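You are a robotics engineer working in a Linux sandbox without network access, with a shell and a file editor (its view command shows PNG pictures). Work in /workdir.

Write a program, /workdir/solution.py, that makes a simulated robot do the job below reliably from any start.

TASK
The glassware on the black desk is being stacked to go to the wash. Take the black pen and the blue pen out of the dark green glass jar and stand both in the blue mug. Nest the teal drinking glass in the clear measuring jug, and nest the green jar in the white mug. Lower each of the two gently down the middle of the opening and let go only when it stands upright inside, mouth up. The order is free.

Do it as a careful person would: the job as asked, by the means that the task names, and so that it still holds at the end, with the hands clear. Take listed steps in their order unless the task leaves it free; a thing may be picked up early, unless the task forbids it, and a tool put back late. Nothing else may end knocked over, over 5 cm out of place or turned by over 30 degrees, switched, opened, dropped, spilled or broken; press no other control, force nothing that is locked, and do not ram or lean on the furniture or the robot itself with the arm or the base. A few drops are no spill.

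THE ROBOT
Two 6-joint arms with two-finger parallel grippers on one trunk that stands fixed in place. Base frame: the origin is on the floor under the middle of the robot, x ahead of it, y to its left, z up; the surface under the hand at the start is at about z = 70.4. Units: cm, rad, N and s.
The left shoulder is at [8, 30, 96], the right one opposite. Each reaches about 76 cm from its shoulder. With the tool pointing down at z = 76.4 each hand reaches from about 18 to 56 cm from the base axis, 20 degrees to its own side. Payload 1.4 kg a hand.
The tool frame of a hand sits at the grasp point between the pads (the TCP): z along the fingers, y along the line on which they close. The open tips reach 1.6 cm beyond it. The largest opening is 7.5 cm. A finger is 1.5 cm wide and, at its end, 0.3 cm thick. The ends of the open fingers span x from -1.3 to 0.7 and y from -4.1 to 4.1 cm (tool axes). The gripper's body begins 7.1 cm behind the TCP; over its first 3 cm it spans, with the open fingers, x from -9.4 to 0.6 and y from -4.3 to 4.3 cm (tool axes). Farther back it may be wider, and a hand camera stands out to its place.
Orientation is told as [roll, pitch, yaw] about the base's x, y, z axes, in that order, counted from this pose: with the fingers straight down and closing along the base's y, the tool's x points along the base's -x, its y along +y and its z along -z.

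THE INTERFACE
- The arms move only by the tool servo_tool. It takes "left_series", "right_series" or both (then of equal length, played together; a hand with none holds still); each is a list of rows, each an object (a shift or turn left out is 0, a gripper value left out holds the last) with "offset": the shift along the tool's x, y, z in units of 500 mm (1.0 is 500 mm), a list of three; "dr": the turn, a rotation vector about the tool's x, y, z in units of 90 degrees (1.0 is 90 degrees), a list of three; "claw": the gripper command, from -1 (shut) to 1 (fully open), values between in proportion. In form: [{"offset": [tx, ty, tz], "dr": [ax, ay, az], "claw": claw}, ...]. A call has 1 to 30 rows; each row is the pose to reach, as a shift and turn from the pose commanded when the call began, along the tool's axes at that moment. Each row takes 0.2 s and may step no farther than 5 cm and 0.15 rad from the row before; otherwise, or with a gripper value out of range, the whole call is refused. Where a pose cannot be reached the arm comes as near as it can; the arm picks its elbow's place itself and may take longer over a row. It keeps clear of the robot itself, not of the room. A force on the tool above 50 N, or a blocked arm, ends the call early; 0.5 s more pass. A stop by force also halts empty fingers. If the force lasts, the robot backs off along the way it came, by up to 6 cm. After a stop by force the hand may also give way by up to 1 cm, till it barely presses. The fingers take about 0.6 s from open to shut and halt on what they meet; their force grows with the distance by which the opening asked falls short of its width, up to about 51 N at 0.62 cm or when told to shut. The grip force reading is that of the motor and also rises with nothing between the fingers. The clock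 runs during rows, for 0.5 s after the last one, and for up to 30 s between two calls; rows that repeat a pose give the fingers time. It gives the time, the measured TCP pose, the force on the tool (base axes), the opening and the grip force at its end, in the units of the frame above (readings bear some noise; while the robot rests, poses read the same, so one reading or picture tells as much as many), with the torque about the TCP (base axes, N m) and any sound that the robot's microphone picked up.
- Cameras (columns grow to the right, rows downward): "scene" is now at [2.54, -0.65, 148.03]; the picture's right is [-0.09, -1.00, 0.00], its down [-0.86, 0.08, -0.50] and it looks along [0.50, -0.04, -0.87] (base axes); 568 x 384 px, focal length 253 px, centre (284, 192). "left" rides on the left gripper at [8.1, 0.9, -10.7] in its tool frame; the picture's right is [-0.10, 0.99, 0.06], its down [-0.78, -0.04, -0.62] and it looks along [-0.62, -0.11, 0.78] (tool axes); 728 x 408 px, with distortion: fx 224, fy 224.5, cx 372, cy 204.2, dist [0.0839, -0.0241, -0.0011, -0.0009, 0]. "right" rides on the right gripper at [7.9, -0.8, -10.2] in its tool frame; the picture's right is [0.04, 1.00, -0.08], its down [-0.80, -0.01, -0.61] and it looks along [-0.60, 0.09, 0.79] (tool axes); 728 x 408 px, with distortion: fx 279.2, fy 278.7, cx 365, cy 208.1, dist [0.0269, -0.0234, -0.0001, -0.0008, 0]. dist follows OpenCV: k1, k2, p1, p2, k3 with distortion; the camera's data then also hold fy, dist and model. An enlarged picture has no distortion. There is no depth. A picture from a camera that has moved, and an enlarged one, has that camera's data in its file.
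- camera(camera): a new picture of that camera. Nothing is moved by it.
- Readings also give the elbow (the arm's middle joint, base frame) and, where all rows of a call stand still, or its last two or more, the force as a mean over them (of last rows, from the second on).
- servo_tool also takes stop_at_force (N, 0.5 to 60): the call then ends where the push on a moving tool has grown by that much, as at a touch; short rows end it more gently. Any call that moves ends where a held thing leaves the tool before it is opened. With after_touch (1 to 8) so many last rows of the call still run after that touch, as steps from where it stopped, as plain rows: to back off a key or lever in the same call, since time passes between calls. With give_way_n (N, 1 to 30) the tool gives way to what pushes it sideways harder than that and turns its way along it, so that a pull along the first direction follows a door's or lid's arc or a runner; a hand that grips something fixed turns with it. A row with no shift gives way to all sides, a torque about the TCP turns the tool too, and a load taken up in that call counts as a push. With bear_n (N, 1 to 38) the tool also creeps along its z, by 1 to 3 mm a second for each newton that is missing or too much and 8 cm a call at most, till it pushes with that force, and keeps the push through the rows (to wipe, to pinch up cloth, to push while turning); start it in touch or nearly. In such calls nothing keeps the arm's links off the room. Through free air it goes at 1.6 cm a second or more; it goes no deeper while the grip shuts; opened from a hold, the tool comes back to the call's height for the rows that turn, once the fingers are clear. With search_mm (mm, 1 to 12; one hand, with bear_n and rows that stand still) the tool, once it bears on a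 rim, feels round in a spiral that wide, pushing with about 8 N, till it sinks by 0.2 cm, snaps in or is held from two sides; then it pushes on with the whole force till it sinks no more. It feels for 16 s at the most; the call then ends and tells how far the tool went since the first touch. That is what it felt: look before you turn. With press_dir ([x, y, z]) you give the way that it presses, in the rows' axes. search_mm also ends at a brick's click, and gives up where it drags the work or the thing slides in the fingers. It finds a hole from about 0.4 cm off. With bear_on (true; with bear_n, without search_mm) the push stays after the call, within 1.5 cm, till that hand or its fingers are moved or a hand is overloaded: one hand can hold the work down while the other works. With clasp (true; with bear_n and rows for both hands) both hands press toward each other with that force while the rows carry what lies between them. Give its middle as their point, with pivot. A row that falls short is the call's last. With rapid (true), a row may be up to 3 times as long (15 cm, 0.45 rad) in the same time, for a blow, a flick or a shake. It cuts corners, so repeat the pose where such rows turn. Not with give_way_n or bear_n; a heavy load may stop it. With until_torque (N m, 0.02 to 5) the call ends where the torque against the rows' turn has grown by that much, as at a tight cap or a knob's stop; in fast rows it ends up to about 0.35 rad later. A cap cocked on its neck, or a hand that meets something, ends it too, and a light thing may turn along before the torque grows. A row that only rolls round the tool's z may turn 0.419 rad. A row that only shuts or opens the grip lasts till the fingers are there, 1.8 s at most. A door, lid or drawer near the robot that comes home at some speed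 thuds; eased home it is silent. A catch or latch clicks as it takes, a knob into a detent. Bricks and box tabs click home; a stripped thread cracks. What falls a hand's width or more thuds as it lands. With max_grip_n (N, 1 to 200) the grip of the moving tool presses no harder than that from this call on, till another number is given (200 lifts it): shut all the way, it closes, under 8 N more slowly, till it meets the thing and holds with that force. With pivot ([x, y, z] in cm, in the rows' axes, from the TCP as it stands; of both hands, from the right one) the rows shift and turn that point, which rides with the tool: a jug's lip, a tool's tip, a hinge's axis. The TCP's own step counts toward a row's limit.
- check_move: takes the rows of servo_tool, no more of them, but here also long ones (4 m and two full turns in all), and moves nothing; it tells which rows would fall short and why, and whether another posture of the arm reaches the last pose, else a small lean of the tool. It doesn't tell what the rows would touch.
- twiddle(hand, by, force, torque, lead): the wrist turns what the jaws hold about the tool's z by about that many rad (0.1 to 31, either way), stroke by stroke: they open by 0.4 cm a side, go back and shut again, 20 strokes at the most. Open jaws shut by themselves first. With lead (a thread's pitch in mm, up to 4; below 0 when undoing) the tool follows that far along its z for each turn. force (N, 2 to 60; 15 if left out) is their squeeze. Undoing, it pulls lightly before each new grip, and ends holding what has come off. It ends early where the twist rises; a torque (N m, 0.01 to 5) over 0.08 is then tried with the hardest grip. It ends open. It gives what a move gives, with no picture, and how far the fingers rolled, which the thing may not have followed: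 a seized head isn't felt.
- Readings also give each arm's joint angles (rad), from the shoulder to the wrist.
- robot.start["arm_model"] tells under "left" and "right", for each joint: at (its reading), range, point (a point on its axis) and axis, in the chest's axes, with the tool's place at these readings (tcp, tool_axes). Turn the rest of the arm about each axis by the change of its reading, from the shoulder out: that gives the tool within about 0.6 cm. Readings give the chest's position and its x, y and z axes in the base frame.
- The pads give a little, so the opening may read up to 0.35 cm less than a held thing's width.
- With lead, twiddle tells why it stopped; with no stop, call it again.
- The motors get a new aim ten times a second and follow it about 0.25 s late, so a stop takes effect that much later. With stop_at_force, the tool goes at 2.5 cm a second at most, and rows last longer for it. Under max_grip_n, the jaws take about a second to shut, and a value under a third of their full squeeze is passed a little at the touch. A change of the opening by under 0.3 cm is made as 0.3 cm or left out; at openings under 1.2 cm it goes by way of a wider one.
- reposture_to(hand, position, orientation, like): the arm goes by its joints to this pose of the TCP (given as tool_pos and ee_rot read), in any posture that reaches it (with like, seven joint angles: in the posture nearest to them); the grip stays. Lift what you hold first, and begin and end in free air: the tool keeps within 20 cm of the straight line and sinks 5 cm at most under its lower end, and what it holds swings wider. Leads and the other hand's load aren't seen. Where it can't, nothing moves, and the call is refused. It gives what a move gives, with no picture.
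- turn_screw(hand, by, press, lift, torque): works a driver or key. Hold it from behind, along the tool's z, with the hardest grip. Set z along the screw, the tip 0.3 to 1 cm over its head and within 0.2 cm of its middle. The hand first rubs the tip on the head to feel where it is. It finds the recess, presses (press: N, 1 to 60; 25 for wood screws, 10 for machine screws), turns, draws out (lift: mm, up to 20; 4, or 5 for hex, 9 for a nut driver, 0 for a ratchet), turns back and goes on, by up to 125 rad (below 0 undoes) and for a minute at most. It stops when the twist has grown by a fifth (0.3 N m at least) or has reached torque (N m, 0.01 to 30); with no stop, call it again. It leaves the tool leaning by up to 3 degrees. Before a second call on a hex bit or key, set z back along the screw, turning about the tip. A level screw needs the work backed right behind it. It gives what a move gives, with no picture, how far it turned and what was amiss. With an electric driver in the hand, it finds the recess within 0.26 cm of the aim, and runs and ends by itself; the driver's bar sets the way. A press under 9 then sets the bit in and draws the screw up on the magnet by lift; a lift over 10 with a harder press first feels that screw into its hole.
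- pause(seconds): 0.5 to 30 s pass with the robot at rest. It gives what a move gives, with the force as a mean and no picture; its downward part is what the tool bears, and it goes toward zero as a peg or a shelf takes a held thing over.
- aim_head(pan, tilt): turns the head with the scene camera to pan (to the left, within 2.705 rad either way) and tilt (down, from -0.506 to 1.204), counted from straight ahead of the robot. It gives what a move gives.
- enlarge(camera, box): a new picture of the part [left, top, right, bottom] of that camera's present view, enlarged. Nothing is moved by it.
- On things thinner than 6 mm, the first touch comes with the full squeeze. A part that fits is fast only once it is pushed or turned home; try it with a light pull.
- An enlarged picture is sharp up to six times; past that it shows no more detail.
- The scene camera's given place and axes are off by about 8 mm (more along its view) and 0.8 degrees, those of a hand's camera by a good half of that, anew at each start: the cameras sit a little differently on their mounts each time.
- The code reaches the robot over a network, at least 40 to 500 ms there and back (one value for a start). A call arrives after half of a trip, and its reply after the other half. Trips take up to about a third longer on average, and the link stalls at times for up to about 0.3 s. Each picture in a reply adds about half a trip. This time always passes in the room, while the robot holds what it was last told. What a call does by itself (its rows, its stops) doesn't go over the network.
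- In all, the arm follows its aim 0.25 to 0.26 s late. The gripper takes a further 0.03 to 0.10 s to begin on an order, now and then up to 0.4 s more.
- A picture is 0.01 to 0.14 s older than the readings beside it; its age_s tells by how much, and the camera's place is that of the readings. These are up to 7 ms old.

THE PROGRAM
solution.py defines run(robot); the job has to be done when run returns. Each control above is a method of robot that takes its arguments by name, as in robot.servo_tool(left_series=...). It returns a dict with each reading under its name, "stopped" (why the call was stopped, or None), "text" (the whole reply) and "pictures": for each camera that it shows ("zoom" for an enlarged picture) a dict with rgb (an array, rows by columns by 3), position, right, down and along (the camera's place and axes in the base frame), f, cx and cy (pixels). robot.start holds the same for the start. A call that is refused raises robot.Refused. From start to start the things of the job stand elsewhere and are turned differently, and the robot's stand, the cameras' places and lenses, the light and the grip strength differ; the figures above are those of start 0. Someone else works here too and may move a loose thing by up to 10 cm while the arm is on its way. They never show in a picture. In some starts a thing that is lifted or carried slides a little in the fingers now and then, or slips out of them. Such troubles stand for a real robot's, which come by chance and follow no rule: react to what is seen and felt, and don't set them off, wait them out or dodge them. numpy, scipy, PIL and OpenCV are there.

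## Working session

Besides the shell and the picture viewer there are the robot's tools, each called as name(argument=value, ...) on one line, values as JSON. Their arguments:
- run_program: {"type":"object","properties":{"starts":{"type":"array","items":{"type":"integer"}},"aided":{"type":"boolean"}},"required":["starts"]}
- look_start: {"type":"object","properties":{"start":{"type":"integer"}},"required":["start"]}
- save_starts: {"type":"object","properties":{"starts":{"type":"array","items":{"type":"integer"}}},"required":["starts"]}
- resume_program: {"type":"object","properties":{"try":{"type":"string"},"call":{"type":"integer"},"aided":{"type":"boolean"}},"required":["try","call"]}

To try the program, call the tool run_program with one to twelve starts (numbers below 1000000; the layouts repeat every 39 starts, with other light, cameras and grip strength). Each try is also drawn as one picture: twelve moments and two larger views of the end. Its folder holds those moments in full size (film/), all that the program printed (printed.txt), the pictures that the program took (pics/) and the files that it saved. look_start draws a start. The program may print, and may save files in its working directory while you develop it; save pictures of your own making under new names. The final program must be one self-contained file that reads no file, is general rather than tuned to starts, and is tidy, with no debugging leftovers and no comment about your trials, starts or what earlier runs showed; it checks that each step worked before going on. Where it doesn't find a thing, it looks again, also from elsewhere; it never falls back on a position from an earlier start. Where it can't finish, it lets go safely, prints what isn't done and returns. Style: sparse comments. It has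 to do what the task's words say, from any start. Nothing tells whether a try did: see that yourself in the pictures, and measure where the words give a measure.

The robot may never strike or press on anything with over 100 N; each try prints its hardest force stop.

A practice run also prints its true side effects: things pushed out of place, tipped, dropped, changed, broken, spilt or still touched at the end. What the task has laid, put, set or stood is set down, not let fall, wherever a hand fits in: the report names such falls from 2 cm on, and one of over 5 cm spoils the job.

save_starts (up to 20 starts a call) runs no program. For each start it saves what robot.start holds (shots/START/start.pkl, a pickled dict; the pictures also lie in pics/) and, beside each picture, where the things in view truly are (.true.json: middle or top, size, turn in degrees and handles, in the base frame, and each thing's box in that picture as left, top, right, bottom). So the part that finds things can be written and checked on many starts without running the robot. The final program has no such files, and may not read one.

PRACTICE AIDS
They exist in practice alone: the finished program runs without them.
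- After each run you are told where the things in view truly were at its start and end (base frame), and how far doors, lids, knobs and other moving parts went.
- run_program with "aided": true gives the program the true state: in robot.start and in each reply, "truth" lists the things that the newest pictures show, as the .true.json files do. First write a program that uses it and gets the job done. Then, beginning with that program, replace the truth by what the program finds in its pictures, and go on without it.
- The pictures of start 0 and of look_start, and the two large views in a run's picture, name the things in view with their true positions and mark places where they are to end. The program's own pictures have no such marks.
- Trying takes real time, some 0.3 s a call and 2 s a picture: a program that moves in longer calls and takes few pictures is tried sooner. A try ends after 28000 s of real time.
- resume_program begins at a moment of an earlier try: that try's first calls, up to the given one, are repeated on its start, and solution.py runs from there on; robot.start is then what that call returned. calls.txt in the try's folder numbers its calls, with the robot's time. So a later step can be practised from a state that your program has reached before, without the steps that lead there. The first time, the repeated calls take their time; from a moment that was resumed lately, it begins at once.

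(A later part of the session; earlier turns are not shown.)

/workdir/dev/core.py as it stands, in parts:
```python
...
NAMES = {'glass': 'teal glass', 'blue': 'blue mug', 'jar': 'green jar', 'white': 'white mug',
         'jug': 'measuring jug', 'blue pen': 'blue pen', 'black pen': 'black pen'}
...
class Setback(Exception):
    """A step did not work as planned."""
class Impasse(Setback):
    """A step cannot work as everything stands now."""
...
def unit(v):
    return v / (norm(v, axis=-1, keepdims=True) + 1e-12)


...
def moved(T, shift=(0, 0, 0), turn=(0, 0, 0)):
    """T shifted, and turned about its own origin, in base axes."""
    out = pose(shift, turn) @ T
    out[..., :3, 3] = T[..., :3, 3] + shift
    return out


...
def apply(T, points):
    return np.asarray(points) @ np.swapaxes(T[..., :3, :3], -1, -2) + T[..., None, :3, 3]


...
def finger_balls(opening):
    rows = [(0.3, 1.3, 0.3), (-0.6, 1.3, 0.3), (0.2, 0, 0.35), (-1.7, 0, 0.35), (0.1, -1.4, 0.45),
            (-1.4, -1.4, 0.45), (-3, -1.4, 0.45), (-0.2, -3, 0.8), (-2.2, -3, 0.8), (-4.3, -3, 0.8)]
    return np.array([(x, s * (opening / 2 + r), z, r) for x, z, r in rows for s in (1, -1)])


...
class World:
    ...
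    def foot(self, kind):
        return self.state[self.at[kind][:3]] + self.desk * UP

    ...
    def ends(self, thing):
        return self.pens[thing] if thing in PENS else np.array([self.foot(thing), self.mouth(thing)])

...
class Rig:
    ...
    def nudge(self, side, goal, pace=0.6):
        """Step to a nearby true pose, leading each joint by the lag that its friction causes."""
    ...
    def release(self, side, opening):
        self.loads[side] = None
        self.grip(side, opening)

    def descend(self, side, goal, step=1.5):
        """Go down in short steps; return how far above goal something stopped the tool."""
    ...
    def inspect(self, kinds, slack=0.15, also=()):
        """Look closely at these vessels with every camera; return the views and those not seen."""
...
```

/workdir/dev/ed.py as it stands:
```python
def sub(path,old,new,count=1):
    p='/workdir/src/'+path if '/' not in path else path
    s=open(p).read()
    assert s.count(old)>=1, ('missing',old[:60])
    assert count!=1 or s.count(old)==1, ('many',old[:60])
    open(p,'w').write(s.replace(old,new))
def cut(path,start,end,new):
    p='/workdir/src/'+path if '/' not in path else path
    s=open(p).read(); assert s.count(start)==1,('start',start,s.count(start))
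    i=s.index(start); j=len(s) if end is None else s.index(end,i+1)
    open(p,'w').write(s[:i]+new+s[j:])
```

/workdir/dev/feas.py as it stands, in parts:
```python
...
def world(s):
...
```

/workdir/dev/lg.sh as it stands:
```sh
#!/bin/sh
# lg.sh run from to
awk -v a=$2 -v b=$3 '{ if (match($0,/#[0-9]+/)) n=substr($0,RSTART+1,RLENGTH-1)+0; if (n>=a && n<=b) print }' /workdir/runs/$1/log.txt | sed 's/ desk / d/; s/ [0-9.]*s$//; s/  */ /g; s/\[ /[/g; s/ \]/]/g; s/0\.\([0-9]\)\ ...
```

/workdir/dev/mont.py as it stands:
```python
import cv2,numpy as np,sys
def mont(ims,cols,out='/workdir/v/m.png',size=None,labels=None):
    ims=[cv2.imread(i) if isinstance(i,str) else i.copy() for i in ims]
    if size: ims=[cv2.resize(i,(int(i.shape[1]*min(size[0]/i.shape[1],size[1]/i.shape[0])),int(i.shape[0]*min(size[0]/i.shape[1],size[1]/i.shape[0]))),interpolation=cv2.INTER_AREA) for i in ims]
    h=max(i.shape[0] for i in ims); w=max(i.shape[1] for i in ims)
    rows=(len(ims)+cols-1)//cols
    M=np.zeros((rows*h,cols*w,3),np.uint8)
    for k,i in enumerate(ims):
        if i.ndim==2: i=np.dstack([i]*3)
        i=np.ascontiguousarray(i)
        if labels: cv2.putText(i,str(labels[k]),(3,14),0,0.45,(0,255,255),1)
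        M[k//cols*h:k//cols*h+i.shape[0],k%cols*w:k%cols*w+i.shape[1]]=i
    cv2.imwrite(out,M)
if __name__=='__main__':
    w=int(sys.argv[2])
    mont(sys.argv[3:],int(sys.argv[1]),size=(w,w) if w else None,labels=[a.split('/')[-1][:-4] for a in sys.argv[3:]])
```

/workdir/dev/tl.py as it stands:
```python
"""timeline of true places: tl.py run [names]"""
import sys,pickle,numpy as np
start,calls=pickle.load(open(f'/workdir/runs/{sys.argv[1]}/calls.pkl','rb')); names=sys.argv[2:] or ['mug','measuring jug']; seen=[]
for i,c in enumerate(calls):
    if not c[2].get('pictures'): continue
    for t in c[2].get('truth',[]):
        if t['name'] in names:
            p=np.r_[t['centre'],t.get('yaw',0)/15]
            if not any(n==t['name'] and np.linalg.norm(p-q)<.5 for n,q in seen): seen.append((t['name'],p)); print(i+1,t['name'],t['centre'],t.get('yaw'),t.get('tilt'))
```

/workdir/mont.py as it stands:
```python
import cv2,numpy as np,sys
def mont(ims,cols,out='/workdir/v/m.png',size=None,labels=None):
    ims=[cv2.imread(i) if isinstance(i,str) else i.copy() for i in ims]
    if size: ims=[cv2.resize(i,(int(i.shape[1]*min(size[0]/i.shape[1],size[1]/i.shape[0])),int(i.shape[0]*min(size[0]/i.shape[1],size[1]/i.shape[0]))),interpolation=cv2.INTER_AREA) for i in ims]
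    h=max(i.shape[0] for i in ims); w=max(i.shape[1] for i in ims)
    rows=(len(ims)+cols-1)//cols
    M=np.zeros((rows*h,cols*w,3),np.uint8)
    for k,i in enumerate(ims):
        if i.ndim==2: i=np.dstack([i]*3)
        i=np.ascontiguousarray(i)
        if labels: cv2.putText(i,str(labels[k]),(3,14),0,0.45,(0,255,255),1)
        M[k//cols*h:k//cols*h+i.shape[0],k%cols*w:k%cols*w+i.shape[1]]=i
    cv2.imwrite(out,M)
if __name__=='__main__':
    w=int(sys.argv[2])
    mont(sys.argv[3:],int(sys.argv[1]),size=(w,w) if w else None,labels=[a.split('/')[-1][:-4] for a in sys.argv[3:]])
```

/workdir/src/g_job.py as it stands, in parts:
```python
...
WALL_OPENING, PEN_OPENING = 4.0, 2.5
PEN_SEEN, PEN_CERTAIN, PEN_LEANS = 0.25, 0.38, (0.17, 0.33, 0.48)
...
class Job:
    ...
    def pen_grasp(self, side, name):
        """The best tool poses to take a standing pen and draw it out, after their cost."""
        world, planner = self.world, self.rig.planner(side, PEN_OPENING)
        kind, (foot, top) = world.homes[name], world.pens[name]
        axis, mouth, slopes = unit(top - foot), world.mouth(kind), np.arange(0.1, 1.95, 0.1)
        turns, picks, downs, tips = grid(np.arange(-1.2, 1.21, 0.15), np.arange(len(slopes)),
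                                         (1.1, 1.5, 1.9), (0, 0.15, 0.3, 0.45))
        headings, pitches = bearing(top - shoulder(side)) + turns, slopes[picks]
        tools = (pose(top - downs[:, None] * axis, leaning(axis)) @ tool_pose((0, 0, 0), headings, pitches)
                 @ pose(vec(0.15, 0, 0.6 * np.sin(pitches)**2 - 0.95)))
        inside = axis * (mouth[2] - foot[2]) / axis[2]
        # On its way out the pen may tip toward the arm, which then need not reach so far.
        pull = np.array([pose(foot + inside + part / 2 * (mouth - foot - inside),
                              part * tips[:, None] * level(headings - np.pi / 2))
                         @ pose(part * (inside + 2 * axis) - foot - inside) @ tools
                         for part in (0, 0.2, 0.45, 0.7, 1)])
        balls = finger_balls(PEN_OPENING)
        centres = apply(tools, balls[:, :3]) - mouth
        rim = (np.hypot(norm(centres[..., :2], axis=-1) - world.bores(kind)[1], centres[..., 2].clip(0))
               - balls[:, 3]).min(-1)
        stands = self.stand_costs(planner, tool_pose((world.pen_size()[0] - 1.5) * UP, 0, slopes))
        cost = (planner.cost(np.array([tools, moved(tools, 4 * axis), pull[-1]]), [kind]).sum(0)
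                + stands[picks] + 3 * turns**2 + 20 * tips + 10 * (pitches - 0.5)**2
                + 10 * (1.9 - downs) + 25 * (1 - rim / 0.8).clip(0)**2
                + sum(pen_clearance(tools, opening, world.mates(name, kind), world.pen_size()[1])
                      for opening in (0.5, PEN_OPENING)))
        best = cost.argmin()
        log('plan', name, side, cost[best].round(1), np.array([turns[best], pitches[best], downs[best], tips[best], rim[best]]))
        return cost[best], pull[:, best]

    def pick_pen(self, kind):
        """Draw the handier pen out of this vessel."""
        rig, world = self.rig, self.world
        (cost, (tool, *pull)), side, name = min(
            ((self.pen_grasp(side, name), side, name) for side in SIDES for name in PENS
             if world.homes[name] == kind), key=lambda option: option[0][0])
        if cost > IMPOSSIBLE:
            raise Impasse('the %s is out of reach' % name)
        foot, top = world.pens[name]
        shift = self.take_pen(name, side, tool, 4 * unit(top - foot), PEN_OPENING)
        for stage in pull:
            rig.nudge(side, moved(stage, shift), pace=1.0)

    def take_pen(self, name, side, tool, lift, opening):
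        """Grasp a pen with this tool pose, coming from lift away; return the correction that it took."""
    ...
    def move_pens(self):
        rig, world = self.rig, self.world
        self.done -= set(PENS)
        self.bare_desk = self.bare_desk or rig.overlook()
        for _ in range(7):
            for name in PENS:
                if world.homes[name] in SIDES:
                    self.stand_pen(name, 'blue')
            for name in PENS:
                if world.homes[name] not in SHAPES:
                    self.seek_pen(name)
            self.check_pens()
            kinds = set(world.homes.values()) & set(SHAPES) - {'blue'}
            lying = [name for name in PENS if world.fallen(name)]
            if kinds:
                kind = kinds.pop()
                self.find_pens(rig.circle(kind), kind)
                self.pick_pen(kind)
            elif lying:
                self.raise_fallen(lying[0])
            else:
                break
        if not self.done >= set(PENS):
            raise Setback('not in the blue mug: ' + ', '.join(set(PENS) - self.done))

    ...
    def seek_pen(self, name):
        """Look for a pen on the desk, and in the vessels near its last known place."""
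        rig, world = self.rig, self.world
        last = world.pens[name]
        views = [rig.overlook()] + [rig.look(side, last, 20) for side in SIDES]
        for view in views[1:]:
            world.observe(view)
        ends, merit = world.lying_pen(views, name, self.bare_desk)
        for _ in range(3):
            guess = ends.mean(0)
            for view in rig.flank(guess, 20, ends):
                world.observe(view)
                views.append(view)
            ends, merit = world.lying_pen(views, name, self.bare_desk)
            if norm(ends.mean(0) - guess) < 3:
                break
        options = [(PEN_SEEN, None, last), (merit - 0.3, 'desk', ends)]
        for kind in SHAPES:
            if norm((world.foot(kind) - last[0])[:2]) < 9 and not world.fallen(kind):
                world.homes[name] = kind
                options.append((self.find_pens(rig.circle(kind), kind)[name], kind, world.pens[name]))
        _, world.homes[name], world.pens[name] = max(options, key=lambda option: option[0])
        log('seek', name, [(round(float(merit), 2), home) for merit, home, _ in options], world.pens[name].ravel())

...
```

```bash
cd /workdir/dev; export OMP_NUM_THREADS=1 OPENBLAS_NUM_THREADS=1; python3 - <<'E'
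from ed import *
f='g_job.py'
sub(f,"""        balls = finger_balls(PEN_OPENING)
        centres = apply(tools, balls[:, :3]) - mouth
""","""        balls = np.vstack([finger_balls(opening) for opening in np.linspace(0.9, PEN_OPENING, 3)])
        centres = apply(tools, balls[:, :3]) - mouth
""")
sub(f,"+ 10 * (1.9 - downs) + 25 * (1 - rim / 0.8).clip(0)**2","+ 10 * (1.9 - downs) + 25 * (1 - rim / 0.8).clip(0)**2 + 200 * (rim < 0.1)")
sub(f,"for part in (0, 0.2, 0.45, 0.7, 1)])","for part in (0, 0.23, 0.45, 0.7, 1)])")
sub(f,"""        foot, top = world.pens[name]
        shift = self.take_pen(name, side, tool, 4 * unit(top - foot), PEN_OPENING)
        for stage in pull:
            rig.nudge(side, moved(stage, shift), pace=1.0)
""","""        ends = world.pens[name]
        shift = self.take_pen(name, side, tool, 4 * unit(ends[1] - ends[0]), PEN_OPENING)
        stood = world.foot(kind)
        rig.nudge(side, moved(pull[0], shift))
        if rig.inspect([kind], 0.3)[1] or norm(world.foot(kind) - stood) > 1.5:
            rig.descend(side, moved(tool, shift), 0.8)
            rig.release(side, PEN_OPENING)
            world.homes[name], world.pens[name] = kind, ends
            raise Setback('the %s came along with the %s' % (NAMES[kind], name))
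        log('pulled', world.foot(kind) - stood)
        for stage in pull[1:]:
            rig.nudge(side, moved(stage, shift), pace=1.0)
""")
sub(f,"options = [(PEN_SEEN, None, last), (merit - 0.3, 'desk', ends)]","options = [(PEN_CERTAIN - 0.03, None, last), (merit - 0.2, 'desk', ends)]")
sub(f,"raise Setback('not in the blue mug: '","raise Impasse('not in the blue mug: '")
E
cd ..; sh build.sh; cd dev; cat feas.py | head -50; sh lg.sh 026_start34 215 240 200 | grep -v -e nudge -e 'obs #' | head -40
```

```text
import sys,numpy as np,time,re,glob,pickle
import core as C
from cal import named
from sv import kframe
np.set_printoptions(precision=2,suppress=True,linewidth=200)
OUT=[]
C.log=lambda *a:OUT.append(a)
def world(s):
    w=C.World()
    for f in sorted(glob.glob('/workdir/runs/*_start*/log.txt'))[::-1]:
        if int(re.search(r'start(\d+)',f)[1])%39==s and kframe(s) is None:
            l=[x for x in open(f) if x.startswith('SYNTH (')]
            if l:
                v=[np.array(x.replace(',',' ').split(),float) for x in re.findall(r'\[(.*?)\]',l[0])]; K=v[0]; yaw=float(re.search(r'float64\((.*?)\)',l[0])[1]); break
    else: K,yaw=kframe(s)
    N=named(s); w.state[w.at['desk']]=N[0][1][2]
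    for k,p,h in N: w.put(k,[p[0],p[1],0,0,0,h],[0]*6); w.known.append(k)
    w.synth=C.pose((K[0],K[1],w.desk),(0,0,yaw))
    return w
class Stub:
    def __init__(s,w): s.world=w; s.loads=dict(left=None,right=None)
    def planner(s,side,opening=None,laden=True): return C.Planner(s.world,side,C.tool_pose(C.perch(C.other(side)),0,.6),opening or 1,s.loads[side] if laden else None)
def job(s):
    j=C.Job.__new__(C.Job); j.world=world(s); j.rig=Stub(j.world); return j
if __name__=='__main__':
  for s in (map(int,sys.argv[2:]) if sys.argv[2:] else range(39)):
    try: j=job(s); w=j.world; assert len(w.known)==5
    except Exception as e: print(s,'no truth'); continue
    line=f'{s:2d}'; t=time.time()
    def ves(kind):
        OUT.clear(); c,side,tool=j.vessel_grasp(kind); o=[o for o in OUT if o[2]==side][0]
        return ' | %s %s %3.0f p%.2f d%.1f o%.1f'%(kind[0],side[0],c,o[4],o[6],o[7])
    line+=ves('glass')
    if sys.argv[1]=='v': print(line+ves('jar')); continue
    L,r=w.pen_size(); f=w.seat('jar'); u=C.unit((f-C.shoulder(min(C.SIDES,key=lambda s:C.norm(f-C.shoulder(s)))))*(1,1,0)); n=np.cross(C.UP,u)
    w.pens={'blue pen':np.array([f,f+L*C.UP])+1.5*u+1.3*n,'black pen':np.array([f-2*u,f-2*u+L*C.unit(C.UP+.38*u)])-.5*n}
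    for name in C.PENS:
        OUT.clear()
        (c,pull),side=min(((j.pen_grasp(side,name),side) for side in C.SIDES),key=lambda o:o[0][0]); o=[o[4] for o in OUT if o[2]==side][0]
        line+=f' | {side[0]} {c:3.0f} p{o[1]:.1f} t{o[3]:.1f}'
        j.pen_grip=C.apply(C.inv(pull[0]),w.pens.pop(name)); w.homes[name]=side; T=j.pen_stand(side,name,'blue'); w.homes[name]='blue'; w.pens[name]=C.apply(T,j.pen_grip)
        line+=' put %3.0f l%.1f'%(OUT[-1][1],OUT[-1][4])
    print(line+ves('jar'),flush=True)
 route left [27. 32. 106.] [36. 28. 104.] [46. 24. 103.] [56. 20. 102.] head -0.47 pitch 0.89
 route left [55. 20. 102.] [54. 15. 102.] [52. 11. 102.] [50. 6. 102.] head 0.09 pitch 0.71
 pen #216 blue pen 0.70 [70.89 9.36 77.02 71.16 9.42 92.85] lean 1 [(7.5, 14), (10.3, 13), (10.0, 12), (10.4, 13), (10.2, 13)]
 pen #216 black pen 0.33 [72.67 8.83 77.02 72.46 9.18 92.85] lean 1 [(-7.1, 16), (6.1, 13), (-4.4, 13), (-4.8, 13), (-5.3, 14)]
 . #222 plan blue pen left 82.6 [0.15 1.1 1.9 0.45 1.14]
 . #222 plan black pen left 91.2 [0.15 1.1 1.5 0.45 1.58]
 . #222 plan blue pen right 193.1 [0.3 1.6 1.1 0.15 2.31]
 . #222 plan black pen right 187.3 [0.15 1.6 1.1 0.15 2.15]
 route left [50. 6. 102.] [55. 7. 102.] [60. -3. 101.] [71. 10. 95.] head -0.16 pitch 1.08
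 settled #224 left [-0.06 -0.01 0.68] [-0.2 -0.5 -0.] F [4.7, -2.1, 0.7]
 pen #227 blue pen -0.32 [71.06 10.03 77.24 71.33 10.1 93.07] lean 1 [(-2.2, 5)]
 settled #232 left [-0.26 0.06 -0.1] [0.3 0.8 0.] F [3.2, -1.5, 0.2]
 . #233 descend [-0.04 0.04 0.04] [-0.11 -0.01 -1.21] [8.2, -2.8, 0.9]
 . #234 descend [0.11 -0.13 0.48] [0.05 -0.14 0.75] [0.0, -0.2, 1.4]
 . #235 descend [0.06 0.04 0.08] [0.18 -0.15 1.01] [4.7, -1.9, 0.6]
 . #236 descend [0. -0.06 0.1] [0.08 -0.17 0.98] [0.8, -0.1, 1.6]
 settled #236 left [-0. 0.06 -0.1] [-0.1 0. 0.1] F [0.8, -0.1, 1.6]
 grip #237 left 0 -> 0.0 44.7
>> #237 the fingers missed the blue pen
 . #237 saved job
 grip #238 left 0 -> 0.0 44.8
 grip #239 left 1.5 -> 1.48 0.0
```

```bash
cd /workdir/dev; export OMP_NUM_THREADS=1 OPENBLAS_NUM_THREADS=1; R=../runs/026_start34/v; python3 mont.py 3 560 $R/222.jpg $R/225.jpg $R/226.jpg $R/227.jpg $R/p227_blue.jpg $(ls $R/2[45]?.jpg | sed -n 8p); python3 tl.py 026_start34 pen "pen jar" | head -20;  sh lg.sh 026_start34 222 232 200 | grep -v -e nudge | tail -12
```

```text
6 pen [69.5, 6.5, 85.3] 25.0 0
6 pen [70.4, 10.3, 85.3] -60.0 0
6 pen jar [70.2, 8.6, 82.8] 75.0 0
177 pen [68.5, 8.0, 99.5] 26.0 9
188 pen [35.9, -2.6, 0.2] -167.0 90
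225 pen [71.1, 7.7, 85.0] -54.0 20
273 pen [69.9, 7.7, 85.0] -51.0 21
296 pen [68.9, 5.1, 97.9] -51.0 19
300 pen [56.9, 3.9, 96.6] -84.0 9
315 pen [57.2, 4.8, 84.0] -94.0 35
345 pen jar [70.7, 8.5, 86.7] 70.0 1
360 pen [56.0, 3.6, 84.0] -86.0 35
360 pen jar [79.1, 13.0, 80.0] 89.0 90
 obs #222 left f484 blue:.88/24 jar:.86/28 d76.07 [-0.4 0.4 0.3 -0.2 -0.2 0.3]
 . #222 plan blue pen left 82.6 [0.15 1.1 1.9 0.45 1.14]
 . #222 plan black pen left 91.2 [0.15 1.1 1.5 0.45 1.58]
 . #222 plan blue pen right 193.1 [0.3 1.6 1.1 0.15 2.31]
 . #222 plan black pen right 187.3 [0.15 1.6 1.1 0.15 2.15]
 route left [50. 6. 102.] [55. 7. 102.] [60. -3. 101.] [71. 10. 95.] head -0.16 pitch 1.08
 settled #224 left [-0.06 -0.01 0.68] [-0.2 -0.5 -0.] F [4.7, -2.1, 0.7]
 obs #225 scene f1324 blue:.79/19 jar:.78/23 d76.07
 obs #226 right f947 glass:1.00/15 blue:.82/28 white:.93/14 jug:.88/17 jar:.56/25 d76.07 [-0.1 0. -0. -0.1 -0.5 0.1]
 obs #227 left f295 jar:.75/20 d76.07 [-0.5 -0.2 -0.2 -0.2 0.1 0.]
 pen #227 blue pen -0.32 [71.06 10.03 77.24 71.33 10.1 93.07] lean 1 [(-2.2, 5)]
 settled #232 left [-0.26 0.06 -0.1] [0.3 0.8 0.] F [3.2, -1.5, 0.2]
```

View /workdir/v/m.png

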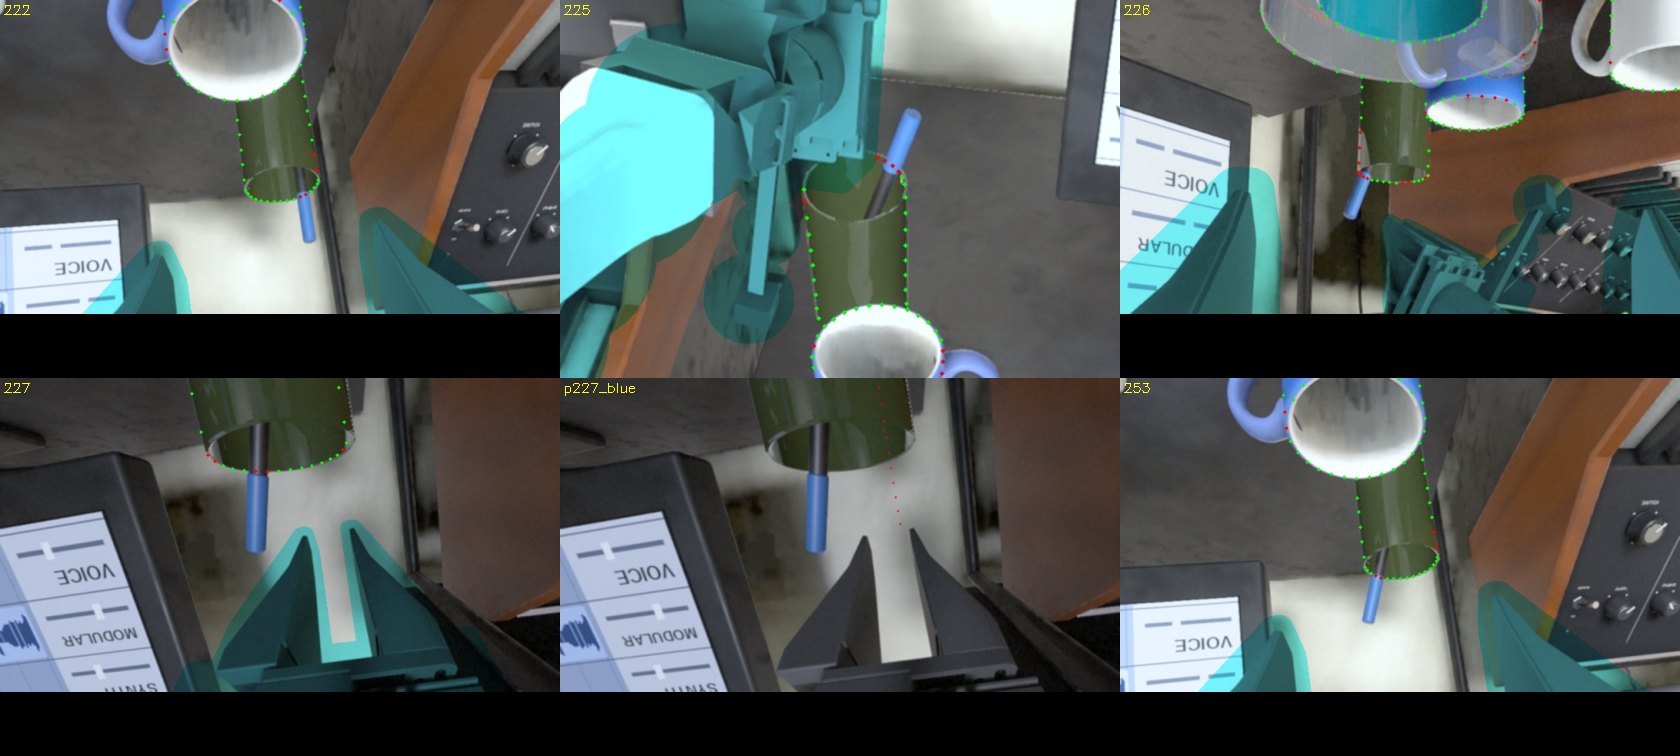

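```bash
cd /workdir/dev; export OMP_NUM_THREADS=1 OPENBLAS_NUM_THREADS=1; python3 - <<'E'
from ed import *
f='g_job.py'
sub(f,"moved(tools, 4 * axis), pull[-1]]","moved(tools, 5 * axis), pull[-1]]")
sub(f,"tool, 4 * unit(ends[1] - ends[0]), PEN_OPENING)","tool, 5 * unit(ends[1] - ends[0]), PEN_OPENING)")
E
cd ..; sh build.sh; ls dev/mode.py; cat src/d_plan.py
```

```text
# ---------------------------------------------------------------------------------- planning

IMPOSSIBLE = 200.0


def corner_gap(*outside):
    """Distance to a convex body, given how far outside each of its faces a point is."""
    outside = np.array(outside)
    return norm(outside.clip(0), axis=0) + outside.max(0).clip(max=0)


class Planner:
    """Rates tool poses for one arm by reach and clearance, and finds ways between them."""

    def __init__(self, world, side, other_tool, opening, load=None):
        self.world, self.side, self.opening, self.load = world, side, opening, load
        self.other_balls = body_balls(other(side), other_tool, FULL_OPENING)
        self.other_arm = np.vstack([self.other_balls[0][[6, CAMERA_BALL, 15, 18, 20]], other_tool[:3, 3]])

    def gaps(self, centres, radii, spare=(), bare=()):
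        """The least clearance of these balls, leaving out the spared vessels and the pens of the bare ones."""
        world, gaps = self.world, []
        x, y, z = np.moveaxis(centres, -1, 0)
        for kind in world.known:
            if kind in spare or kind in world.held:
                continue
            shape, foot, height = SHAPES[kind], world.foot(kind), world.height(kind)
            if world.fallen(kind):
                gaps.append(segment_gap(centres, along(world.ends(kind), 5)[::4]) - shape.mouth * height)
                continue
            away, over = np.hypot(x - foot[0], y - foot[1]), z - foot[2]
            gaps.append(corner_gap(away - shape.mouth * height - (kind == 'jug'), over - height))
            if kind in HANDLES:
                (reach, top), odds = (HANDLES[kind].max(0) + 0.05) * height, world.handles[kind]
                # The whole ring is avoided, and the side on which the handle was seen is forbidden.
                gaps.append(np.maximum(corner_gap(away - reach, over - top) + 1.5, radii + 0.8))
                if odds.max() > 0.5:
                    out, aside = ((centres - foot) @ level(HANDLE_WAYS[odds.argmax()] + turn) for turn in (0, np.pi / 2))
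                    gaps.append(corner_gap(abs(out - reach / 2) - reach / 2 + 1, abs(aside) - 0.3, over - top + 1) - 1)
            if kind in world.homes.values() and kind not in bare:
                pens = corner_gap(away - 1.45 * shape.mouth * height, over - 1.33 * world.height('jar'))
                gaps.append(np.maximum(pens, radii + (1.5 if kind == 'blue' else -9)))
        gaps.append(corner_gap(x - 16.5, abs(y) - 42.5, z - 90.5))
        if world.synth is not None:
            size = world.desk / SYNTH_DESK
            x, y, z = np.moveaxis(apply(inv(world.synth), centres), -1, 0) / size
            gaps += [size * corner_gap(*faces) for faces in (
                (-8.5 - x, -3.6 - y, z - 14),  # keyboard
                (5 - x, -3.6 - y, 0.77 * (z - 14) - 0.64 * (x - 5)),  # sloping panel
                (13 - x, -7.5 - y, 25 - z),  # case on top
                (-27 - x, x + 13, 23 - y, z - 35),  # guitar bag
                (26 - x, y + 27.8, 10 - z),  # monitor
                (-x, y + 88, z - 30))]  # laptop
        return (np.min(gaps, 0) - radii).min(-1)

    def blocked(self, eyes, target):
        """From 0 to 1, how much of a vessel at target is hidden from these eyes."""
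        parts, (centres, radii) = np.linspace(0.1, 0.85, 8), self.other_balls
        sights = eyes[:, None] + parts[:, None] * (target - eyes[:, None])
        spare = [kind for kind in self.world.known if norm((self.world.foot(kind) - target)[:2]) < 3]
        arm = (norm(sights[:, :, None] - centres, axis=-1) - radii - 4 * parts[:, None]).min((1, 2))
        return (-np.minimum(self.gaps(sights, 4 * parts, spare, SHAPES), arm) / 6).clip(0, 1)

    def cost(self, tools, spare=()):
        """The fingers and the load may come as near as they like to the spared vessels."""
        told = self.world.told_tool(self.side, tools, 1)
        room = np.minimum(posture(self.side, tools).room, posture(self.side, told).room)
        cost = 25 * (1 - room / 0.2).clip(0)**2 + IMPOSSIBLE * (room < 0)
        centres, radii = body_balls(self.side, tools, self.opening)
        headroom = (centres[..., 2] - radii).min(-1) - self.world.desk
        cost += 8 * (6.5 - headroom).clip(0)  # small things lie about on the desk
        gap = np.min([self.gaps(centres, radii, (), spare), headroom - 0.5,
                      norm(centres[..., CAMERA_BALL, :] - shoulder(self.side), axis=-1) - 9.3,
                      norm(centres[..., ::2, None, :] - self.other_arm, axis=-1).min((-1, -2)) - 10], 0)
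        ends = finger_balls(self.opening)
        ends = ends if self.load is None else np.vstack([ends, self.load])
        tips = apply(tools, ends[:, :3])
        gap = np.minimum(gap, self.gaps(tips, ends[:, 3], spare))
        for pen in self.world.mates(None, 'blue'):
            clear = (segment_gap(centres, pen) - radii).min(-1)
            if 'blue' not in spare:
                clear = np.minimum(clear, (segment_gap(tips, pen) - ends[:, 3]).min(-1))
            cost = cost + 20 * (1 - clear / 3).clip(0, 2)**2
        return cost + 20 * (1 - gap / 3.5).clip(0)**2 + IMPOSSIBLE * (gap < 0)

    def route(self, start, goal, spare=()):
        """Two poses on the way and the goal. The spared vessels count only away from the ends."""
        ends, parts, rng = np.array([start, goal]), np.arange(1, 8) / 7, self.world.rng
        inward = unit((shoulder(self.side) - ends[:, :3, 3]) * (1, 1, 0))
        aside = np.cross(UP, inward)
        floor = self.cost(ends, spare)
        # Each via pose: part of the way toward the other end, up, inward, aside, pitch.
        centre, spread = np.array([[0.15, 4, 2, 0, 0.05]] * 2), np.array([0.2, 6, 6, 5, 0.15])
        for shrink in (1, 0.6, 0.35, 0.2):
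            tries = centre + shrink * spread * rng.normal(size=(90, 2, 5))
            tries[0], tries[1] = centre, (0.33, 0, 0, 0, 0)
            vias = [moved(between(ends[i], ends[1 - i], t[:, 0].clip(0, 0.5)),
                          t[:, [1]].clip(0) * UP + t[:, [2]] * inward[i] + t[:, [3]] * aside[i],
                          t[:, [4]] * aside[i]) for i, t in enumerate(tries.swapaxes(0, 1))]
            legs = list(zip([start + 0 * vias[0]] + vias, vias + [goal + 0 * vias[0]]))
            path = np.concatenate([between(a, b, parts) for a, b in legs], 1)
            near = norm(path[:, :, None, :3, 3] - ends[:, :3, 3], axis=-1) < 2.5
            cost = (self.cost(path) - (near * floor).max(-1)).clip(0)
            if spare:
                cost[near.any(-1)] = (self.cost(path[near.any(-1)], spare) - floor.max()).clip(0)
            high = 0 if self.load is None else 0.15 * path[..., 2, 3].mean(1)
            total = high + cost.mean(1) + 0.5 * cost.max(1) + sum(
                0.1 * norm(shift, axis=-1) + 1.5 * norm(turn, axis=-1)
                for shift, turn in (difference(a, b) for a, b in legs))
            best = total.argmin()
            centre = tries[best]
        if cost[best].max() > IMPOSSIBLE:
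            raise Setback('no clear way for the %s arm' % self.side)
        return [vias[0][best], vias[1][best], goal]

ls: cannot access 'dev/mode.py': No such file or directory
```

run_program(starts=[31,22,35,26], aided=true)

```text
start 31: the program ran to its end; ended at 1164 s after 814 calls; force stops 0; side effects: none; picture: runs/027_start31/film.png
truly, at the start (base frame, cm): pen middle [62.7, 5.2, 78.0], turned -13.0 degrees; mug middle [48.8, 14.1, 74.8], turned -82.0 degrees; pen middle [63.7, 6.6, 77.9], turned -19.0 degrees; drinking glass middle [38.2, -27.5, 76.9], turned 142.0 degrees; measuring jug middle [37.6, -8.4, 77.6], turned 5.0 degrees; pen jar middle [63.7, 6.6, 75.9], turned -13.0 degrees; mug middle [35.3, 14.9, 74.8], turned 0.0 degrees; synthesizer high a key middle [43.1, 30.3, 80.3], turned to -0.0 degrees (shut 0.0, open 4.0); synthesizer high b key middle [43.1, 28.1, 80.3], turned to -0.0 degrees (shut 0.0, open 4.0); synthesizer high g key middle [43.2, 32.6, 80.3], turned to -0.0 degrees (shut 0.0, open 4.0); synthesizer high f key middle [43.3, 34.8, 80.3], turned to -0.0 degrees (shut 0.0, open 4.0); synthesizer high a sharp key middle [47.2, 29.1, 81.2], turned to -0.0 degrees (shut 0.0, open 4.0); synthesizer high g sharp key middle [47.3, 31.3, 81.2], turned to -0.0 degrees (shut 0.0, open 4.0); synthesizer high f sharp key middle [47.3, 33.5, 81.2], turned to -0.0 degrees (shut 0.0, open 4.0); synthesizer high e key middle [43.4, 37.1, 80.3], turned to -0.0 degrees (shut 0.0, open 4.0); synthesizer high d key middle [43.5, 39.3, 80.3], turned to -0.0 degrees (shut 0.0, open 4.0)
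truly, at the end (base frame, cm): pen middle [49.5, 17.3, 77.0], turned 7.0 degrees; mug middle [49.6, 14.3, 74.8], turned -84.0 degrees; pen middle [48.8, 14.9, 76.9], turned 47.0 degrees; drinking glass middle [36.3, -8.5, 77.3], turned 167.0 degrees; measuring jug middle [37.6, -8.4, 77.6], turned 5.0 degrees; pen jar middle [34.2, 14.9, 76.5], turned 11.0 degrees; mug middle [35.8, 15.0, 74.8], turned 3.0 degrees; synthesizer high b key middle [43.1, 28.1, 80.3], turned to -0.0 degrees (shut 0.0, open 4.0); synthesizer high a key middle [43.1, 30.3, 80.3], turned to -0.0 degrees (shut 0.0, open 4.0); synthesizer high g key middle [43.2, 32.6, 80.3], turned to -0.0 degrees (shut 0.0, open 4.0); synthesizer high f key middle [43.3, 34.8, 80.3], turned to -0.0 degrees (shut 0.0, open 4.0); synthesizer high a sharp key middle [47.2, 29.1, 81.2], turned to -0.0 degrees (shut 0.0, open 4.0); synthesizer high g sharp key middle [47.3, 31.3, 81.2], turned to -0.0 degrees (shut 0.0, open 4.0); synthesizer high e key middle [43.4, 37.1, 80.3], turned to -0.0 degrees (shut 0.0, open 4.0); synthesizer high f sharp key middle [47.3, 33.5, 81.2], turned to -0.0 degrees (shut 0.0, open 4.0); synthesizer high d key middle [43.5, 39.3, 80.3], turned to -0.0 degrees (shut 0.0, open 4.0)
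truly, parts that move: synthesizer high a key turns from 0 (shut) to 4 (open) degrees: -0 at the start, -0 to -0 on the way, -0 at the end; synthesizer high b key turns from 0 (shut) to 4 (open) degrees: -0 at the start, -0 to -0 on the way, -0 at the end; synthesizer high g key turns from 0 (shut) to 4 (open) degrees: -0 at the start, -0 to -0 on the way, -0 at the end; synthesizer high f key turns from 0 (shut) to 4 (open) degrees: -0 at the start, -0 to -0 on the way, -0 at the end; synthesizer high a sharp key turns from 0 (shut) to 4 (open) degrees: -0 at the start, -0 to -0 on the way, -0 at the end; synthesizer high g sharp key turns from 0 (shut) to 4 (open) degrees: -0 at the start, -0 to -0 on the way, -0 at the end; synthesizer high f sharp key turns from 0 (shut) to 4 (open) degrees: -0 at the start, -0 to -0 on the way, -0 at the end; synthesizer high e key turns from 0 (shut) to 4 (open) degrees: -0 at the start, -0 to -0 on the way, -0 at the end
 the blue pen
>> #702 the fingers missed the blue pen
>> #736 the fingers missed the blue pen
>> #771 the fingers missed the blue pen
>> #805 the fingers missed the blue pen
>> #814 Not done: blue pen

start 22: the program ran to its end; ended at 560 s after 347 calls; force stops 0; side effects: none; picture: runs/027_start22/film.png
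truly, at the start (base frame, cm): pen middle [64.1, 6.5, 76.3], turned -61.0 degrees; mug middle [45.2, 9.8, 72.9], turned 17.0 degrees; pen middle [61.6, 6.7, 76.4], turned -57.0 degrees; drinking glass middle [29.7, -23.0, 74.0], turned 56.0 degrees; measuring jug middle [29.9, -7.4, 74.7], turned -7.0 degrees; pen jar middle [63.0, 7.0, 74.2], turned -57.0 degrees; mug middle [30.3, 17.5, 72.9], turned -50.0 degrees; synthesizer high b key middle [37.9, 28.3, 77.8], turned to -0.0 degrees (shut 0.0, open 4.0); synthesizer high a sharp key middle [42.0, 28.9, 78.7], turned to -0.0 degrees (shut 0.0, open 4.0); synthesizer high a key middle [38.1, 30.5, 77.8], turned to -0.0 degrees (shut 0.0, open 4.0); synthesizer power switch middle [52.5, 26.7, 86.0], turned to -0.0 degrees (shut 0.0, open 50.0); synthesizer high g sharp key middle [42.2, 31.1, 78.7], turned to -0.0 degrees (shut 0.0, open 4.0); synthesizer high g key middle [38.4, 32.7, 77.8], turned to -0.0 degrees (shut 0.0, open 4.0); synthesizer volume knob middle [48.9, 29.9, 82.3], turned to 0.0 degrees (shut 0.0, open 270.0); orange patch cable source plug middle [56.5, 29.5, 102.1], turned -96.0 degrees; synthesizer high f sharp key middle [42.5, 33.3, 78.7], turned to -0.0 degrees (shut 0.0, open 4.0)
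truly, at the end (base frame, cm): pen middle [44.1, 8.0, 75.4], turned -91.0 degrees; mug middle [45.2, 9.8, 72.9], turned 17.0 degrees; pen middle [42.0, 9.8, 75.4], turned -69.0 degrees; drinking glass middle [28.2, -7.3, 74.4], turned 69.0 degrees; measuring jug middle [29.9, -7.4, 74.7], turned -7.0 degrees; pen jar middle [29.7, 18.4, 74.9], turned -89.0 degrees; mug middle [31.0, 17.3, 72.9], turned -40.0 degrees; synthesizer high b key middle [37.9, 28.3, 77.8], turned to -0.0 degrees (shut 0.0, open 4.0); synthesizer high a key middle [38.1, 30.5, 77.8], turned to -0.0 degrees (shut 0.0, open 4.0); orange patch cable source plug middle [56.5, 29.5, 102.1], turned -96.0 degrees; synthesizer high a sharp key middle [42.0, 28.9, 78.7], turned to -0.0 degrees (shut 0.0, open 4.0); synthesizer high g key middle [38.4, 32.7, 77.8], turned to -0.0 degrees (shut 0.0, open 4.0); synthesizer high g sharp key middle [42.2, 31.1, 78.7], turned to -0.0 degrees (shut 0.0, open 4.0); synthesizer high f key middle [38.6, 34.9, 77.8], turned to -0.0 degrees (shut 0.0, open 4.0); synthesizer high f sharp key middle [42.5, 33.3, 78.7], turned to -0.0 degrees (shut 0.0, open 4.0); synthesizer volume knob middle [48.9, 29.9, 82.3], turned to 0.0 degrees (shut 0.0, open 270.0)
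truly, parts that move: synthesizer high b key turns from 0 (shut) to 4 (open) degrees: -0 at the start, -0 to -0 on the way, -0 at the end; synthesizer high a sharp key turns from 0 (shut) to 4 (open) degrees: -0 at the start, -0 to -0 on the way, -0 at the end; synthesizer high a key turns from 0 (shut) to 4 (open) degrees: -0 at the start, -0 to -0 on the way, -0 at the end; synthesizer power switch turns from 0 (shut) to 50 (open) degrees: -0 at the start, -0 to -0 on the way, -0 at the end; synthesizer high g sharp key turns from 0 (shut) to 4 (open) degrees: -0 at the start, -0 to -0 on the way, -0 at the end; synthesizer high g key turns from 0 (shut) to 4 (open) degrees: -0 at the start, -0 to -0 on the way, -0 at the end; synthesizer volume knob turns from 0 (shut) to 270 (open) degrees: 0 at the start, 0 to 0 on the way, 0 at the end; synthesizer high f sharp key turns from 0 (shut) to 4 (open) degrees: -0 at the start, -0 to -0 on the way, -0 at the end
>> #347 Done.

start 35: the program ran to its end; ended at 533 s after 307 calls; force stops 0; side effects: none; picture: runs/027_start35/film.png
truly, at the start (base frame, cm): pen middle [48.4, 60.8, 78.3], turned -18.0 degrees; mug middle [39.0, 41.5, 75.1], turned -140.0 degrees; pen middle [50.1, 60.0, 78.3], turned -13.0 degrees; drinking glass middle [51.0, 8.7, 77.4], turned -53.0 degrees; measuring jug middle [37.6, 24.1, 78.1], turned 44.0 degrees; pen jar middle [48.6, 59.2, 76.2], turned -18.0 degrees; mug middle [25.1, 44.9, 75.1], turned -158.0 degrees; synthesizer high a key middle [17.7, 56.5, 80.7], turned to -0.0 degrees (shut 0.0, open 4.0); synthesizer high b key middle [19.1, 54.7, 80.7], turned to -0.0 degrees (shut 0.0, open 4.0); synthesizer high g key middle [16.3, 58.3,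 80.7], turned to -0.0 degrees (shut 0.0, open 4.0); synthesizer high f key middle [14.8, 60.0, 80.7], turned to -0.0 degrees (shut 0.0, open 4.0); synthesizer high a sharp key middle [21.6, 58.1, 81.6], turned to -0.0 degrees (shut 0.0, open 4.0); synthesizer high g sharp key middle [20.2, 59.9, 81.6], turned to -0.0 degrees (shut 0.0, open 4.0); synthesizer high f sharp key middle [18.8, 61.7, 81.6], turned to -0.0 degrees (shut 0.0, open 4.0); synthesizer high e key middle [13.4, 61.8, 80.7], turned to -0.0 degrees (shut 0.0, open 4.0); synthesizer high d key middle [12.0, 63.6, 80.7], turned to -0.0 degrees (shut 0.0, open 4.0)
truly, at the end (base frame, cm): pen middle [42.7, 42.8, 78.1], turned -35.0 degrees; mug middle [39.1, 41.5, 75.1], turned -140.0 degrees; pen middle [40.9, 43.6, 77.3], turned -53.0 degrees; drinking glass middle [36.3, 23.0, 77.8], turned -46.0 degrees; measuring jug middle [37.6, 24.1, 78.1], turned 44.0 degrees; pen jar middle [26.3, 45.5, 76.9], turned 16.0 degrees; mug middle [24.9, 44.8, 75.1], turned -157.0 degrees; synthesizer high b key middle [19.1, 54.7, 80.7], turned to -0.0 degrees (shut 0.0, open 4.0); synthesizer high a sharp key middle [21.6, 58.1, 81.6], turned to -0.0 degrees (shut 0.0, open 4.0); synthesizer high a key middle [17.7, 56.5, 80.7], turned to -0.0 degrees (shut 0.0, open 4.0); synthesizer volume knob middle [26.0, 63.8, 85.4], turned to 0.0 degrees (shut 0.0, open 270.0); synthesizer high g sharp key middle [20.2, 59.9, 81.6], turned to -0.0 degrees (shut 0.0, open 4.0); synthesizer high g key middle [16.3, 58.3, 80.7], turned to -0.0 degrees (shut 0.0, open 4.0); synthesizer high f sharp key middle [18.8, 61.7, 81.6], turned to -0.0 degrees (shut 0.0, open 4.0); synthesizer high f key middle [14.8, 60.0, 80.7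], turned to -0.0 degrees (shut 0.0, open 4.0); synthesizer high e key middle [13.4, 61.8, 80.7], turned to -0.0 degrees (shut 0.0, open 4.0)
truly, parts that move: synthesizer high a key turns from 0 (shut) to 4 (open) degrees: -0 at the start, -0 to -0 on the way, -0 at the end; synthesizer high b key turns from 0 (shut) to 4 (open) degrees: -0 at the start, -0 to -0 on the way, -0 at the end; synthesizer high g key turns from 0 (shut) to 4 (open) degrees: -0 at the start, -0 to -0 on the way, -0 at the end; synthesizer high f key turns from 0 (shut) to 4 (open) degrees: -0 at the start, -0 to -0 on the way, -0 at the end; synthesizer high a sharp key turns from 0 (shut) to 4 (open) degrees: -0 at the start, -0 to -0 on the way, -0 at the end; synthesizer high g sharp key turns from 0 (shut) to 4 (open) degrees: -0 at the start, -0 to -0 on the way, -0 at the end; synthesizer high f sharp key turns from 0 (shut) to 4 (open) degrees: -0 at the start, -0 to -0 on the way, -0 at the end; synthesizer high e key turns from 0 (shut) to 4 (open) degrees: -0 at the start, -0 to -0 on the way, -0 at the end
>> #307 Done.

start 26: the program ran to its end; ended at 536 s after 332 calls; force stops 0; side effects: none; picture: runs/027_start26/film.png
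truly, at the start (base frame, cm): mug middle [35.9, 55.8, 75.6], turned 133.0 degrees; drinking glass middle [58.0, 8.6, 76.7], turned -61.0 degrees; measuring jug middle [44.3, 20.4, 77.4], turned -2.0 degrees; pen jar middle [53.5, 57.9, 76.8], turned 112.0 degrees; mug middle [23.0, 41.6, 75.6], turned 66.0 degrees; synthesizer power switch middle [29.8, 66.7, 89.4], turned to -0.0 degrees (shut 0.0, open 50.0); book middle [56.4, -29.1, 67.6], turned 42.0 degrees; synthesizer high b key middle [18.1, 56.9, 80.9], turned to -0.0 degrees (shut 0.0, open 4.0); synthesizer high a sharp key middle [20.6, 60.5, 81.8], turned to -0.0 degrees (shut 0.0, open 4.0); synthesizer volume knob middle [24.9, 66.3, 85.6], turned to 0.0 degrees (shut 0.0, open 270.0); synthesizer tempo knob middle [28.4, 70.2, 89.7], turned to 0.0 degrees (shut 0.0, open 270.0); book middle [55.8, -29.2, 64.4], turned 39.0 degrees; synthesizer high a key middle [16.7, 58.7, 80.9], turned to -0.0 degrees (shut 0.0, open 4.0); synthesizer high g key middle [15.2, 60.5, 80.9], turned to -0.0 degrees (shut 0.0, open 4.0); synthesizer high f sharp key middle [17.7, 64.0, 81.8], turned to -0.0 degrees (shut 0.0, open 4.0); book middle [55.4, -29.7, 61.5], turned 41.0 degrees
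truly, at the end (base frame, cm): pen middle [39.3, 55.8, 78.8], turned 133.0 degrees; mug middle [35.9, 55.8, 75.6], turned 133.0 degrees; pen middle [36.3, 52.0, 78.8], turned -46.0 degrees; drinking glass middle [43.3, 20.4, 77.1], turned -45.0 degrees; measuring jug middle [44.3, 20.4, 77.4], turned -2.0 degrees; pen jar middle [22.2, 39.9, 77.5], turned 49.0 degrees; mug middle [22.9, 41.5, 75.6], turned 66.0 degrees; synthesizer high b key middle [18.1, 56.9, 80.9], turned to -0.0 degrees (shut 0.0, open 4.0); synthesizer power switch middle [29.8, 66.7, 89.4], turned to -0.0 degrees (shut 0.0, open 50.0); synthesizer high a sharp key middle [20.6, 60.5, 81.8], turned to -0.0 degrees (shut 0.0, open 4.0); synthesizer high a key middle [16.7, 58.7, 80.9], turned to -0.0 degrees (shut 0.0, open 4.0); synthesizer volume knob middle [24.9, 66.3, 85.6], turned to 0.0 degrees (shut 0.0, open 270.0); synthesizer high g sharp key middle [19.1, 62.2, 81.8], turned to -0.0 degrees (shut 0.0, open 4.0); synthesizer high g key middle [15.2, 60.5, 80.9], turned to -0.0 degrees (shut 0.0, open 4.0); synthesizer tempo knob middle [28.4, 70.2, 89.7], turned to 0.0 degrees (shut 0.0, open 270.0); synthesizer high f sharp key middle [17.7, 64.0, 81.8], turned to -0.0 degrees (shut 0.0, open 4.0)
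truly, parts that move: synthesizer power switch turns from 0 (shut) to 50 (open) degrees: -0 at the start, -0 to -0 on the way, -0 at the end; synthesizer high b key turns from 0 (shut) to 4 (open) degrees: -0 at the start, -0 to -0 on the way, -0 at the end; synthesizer high a sharp key turns from 0 (shut) to 4 (open) degrees: -0 at the start, -0 to -0 on the way, -0 at the end; synthesizer volume knob turns from 0 (shut) to 270 (open) degrees: 0 at the start, 0 to 0 on the way, 0 at the end; synthesizer tempo knob turns from 0 (shut) to 270 (open) degrees: 0 at the start, 0 to 0 on the way, 0 at the end; synthesizer high a key turns from 0 (shut) to 4 (open) degrees: -0 at the start, -0 to -0 on the way, -0 at the end; synthesizer high g key turns from 0 (shut) to 4 (open) degrees: -0 at the start, -0 to -0 on the way, -0 at the end; synthesizer high f sharp key turns from 0 (shut) to 4 (open) degrees: -0 at the start, -0 to -0 on the way, -0 at the end
>> #332 Done.
```

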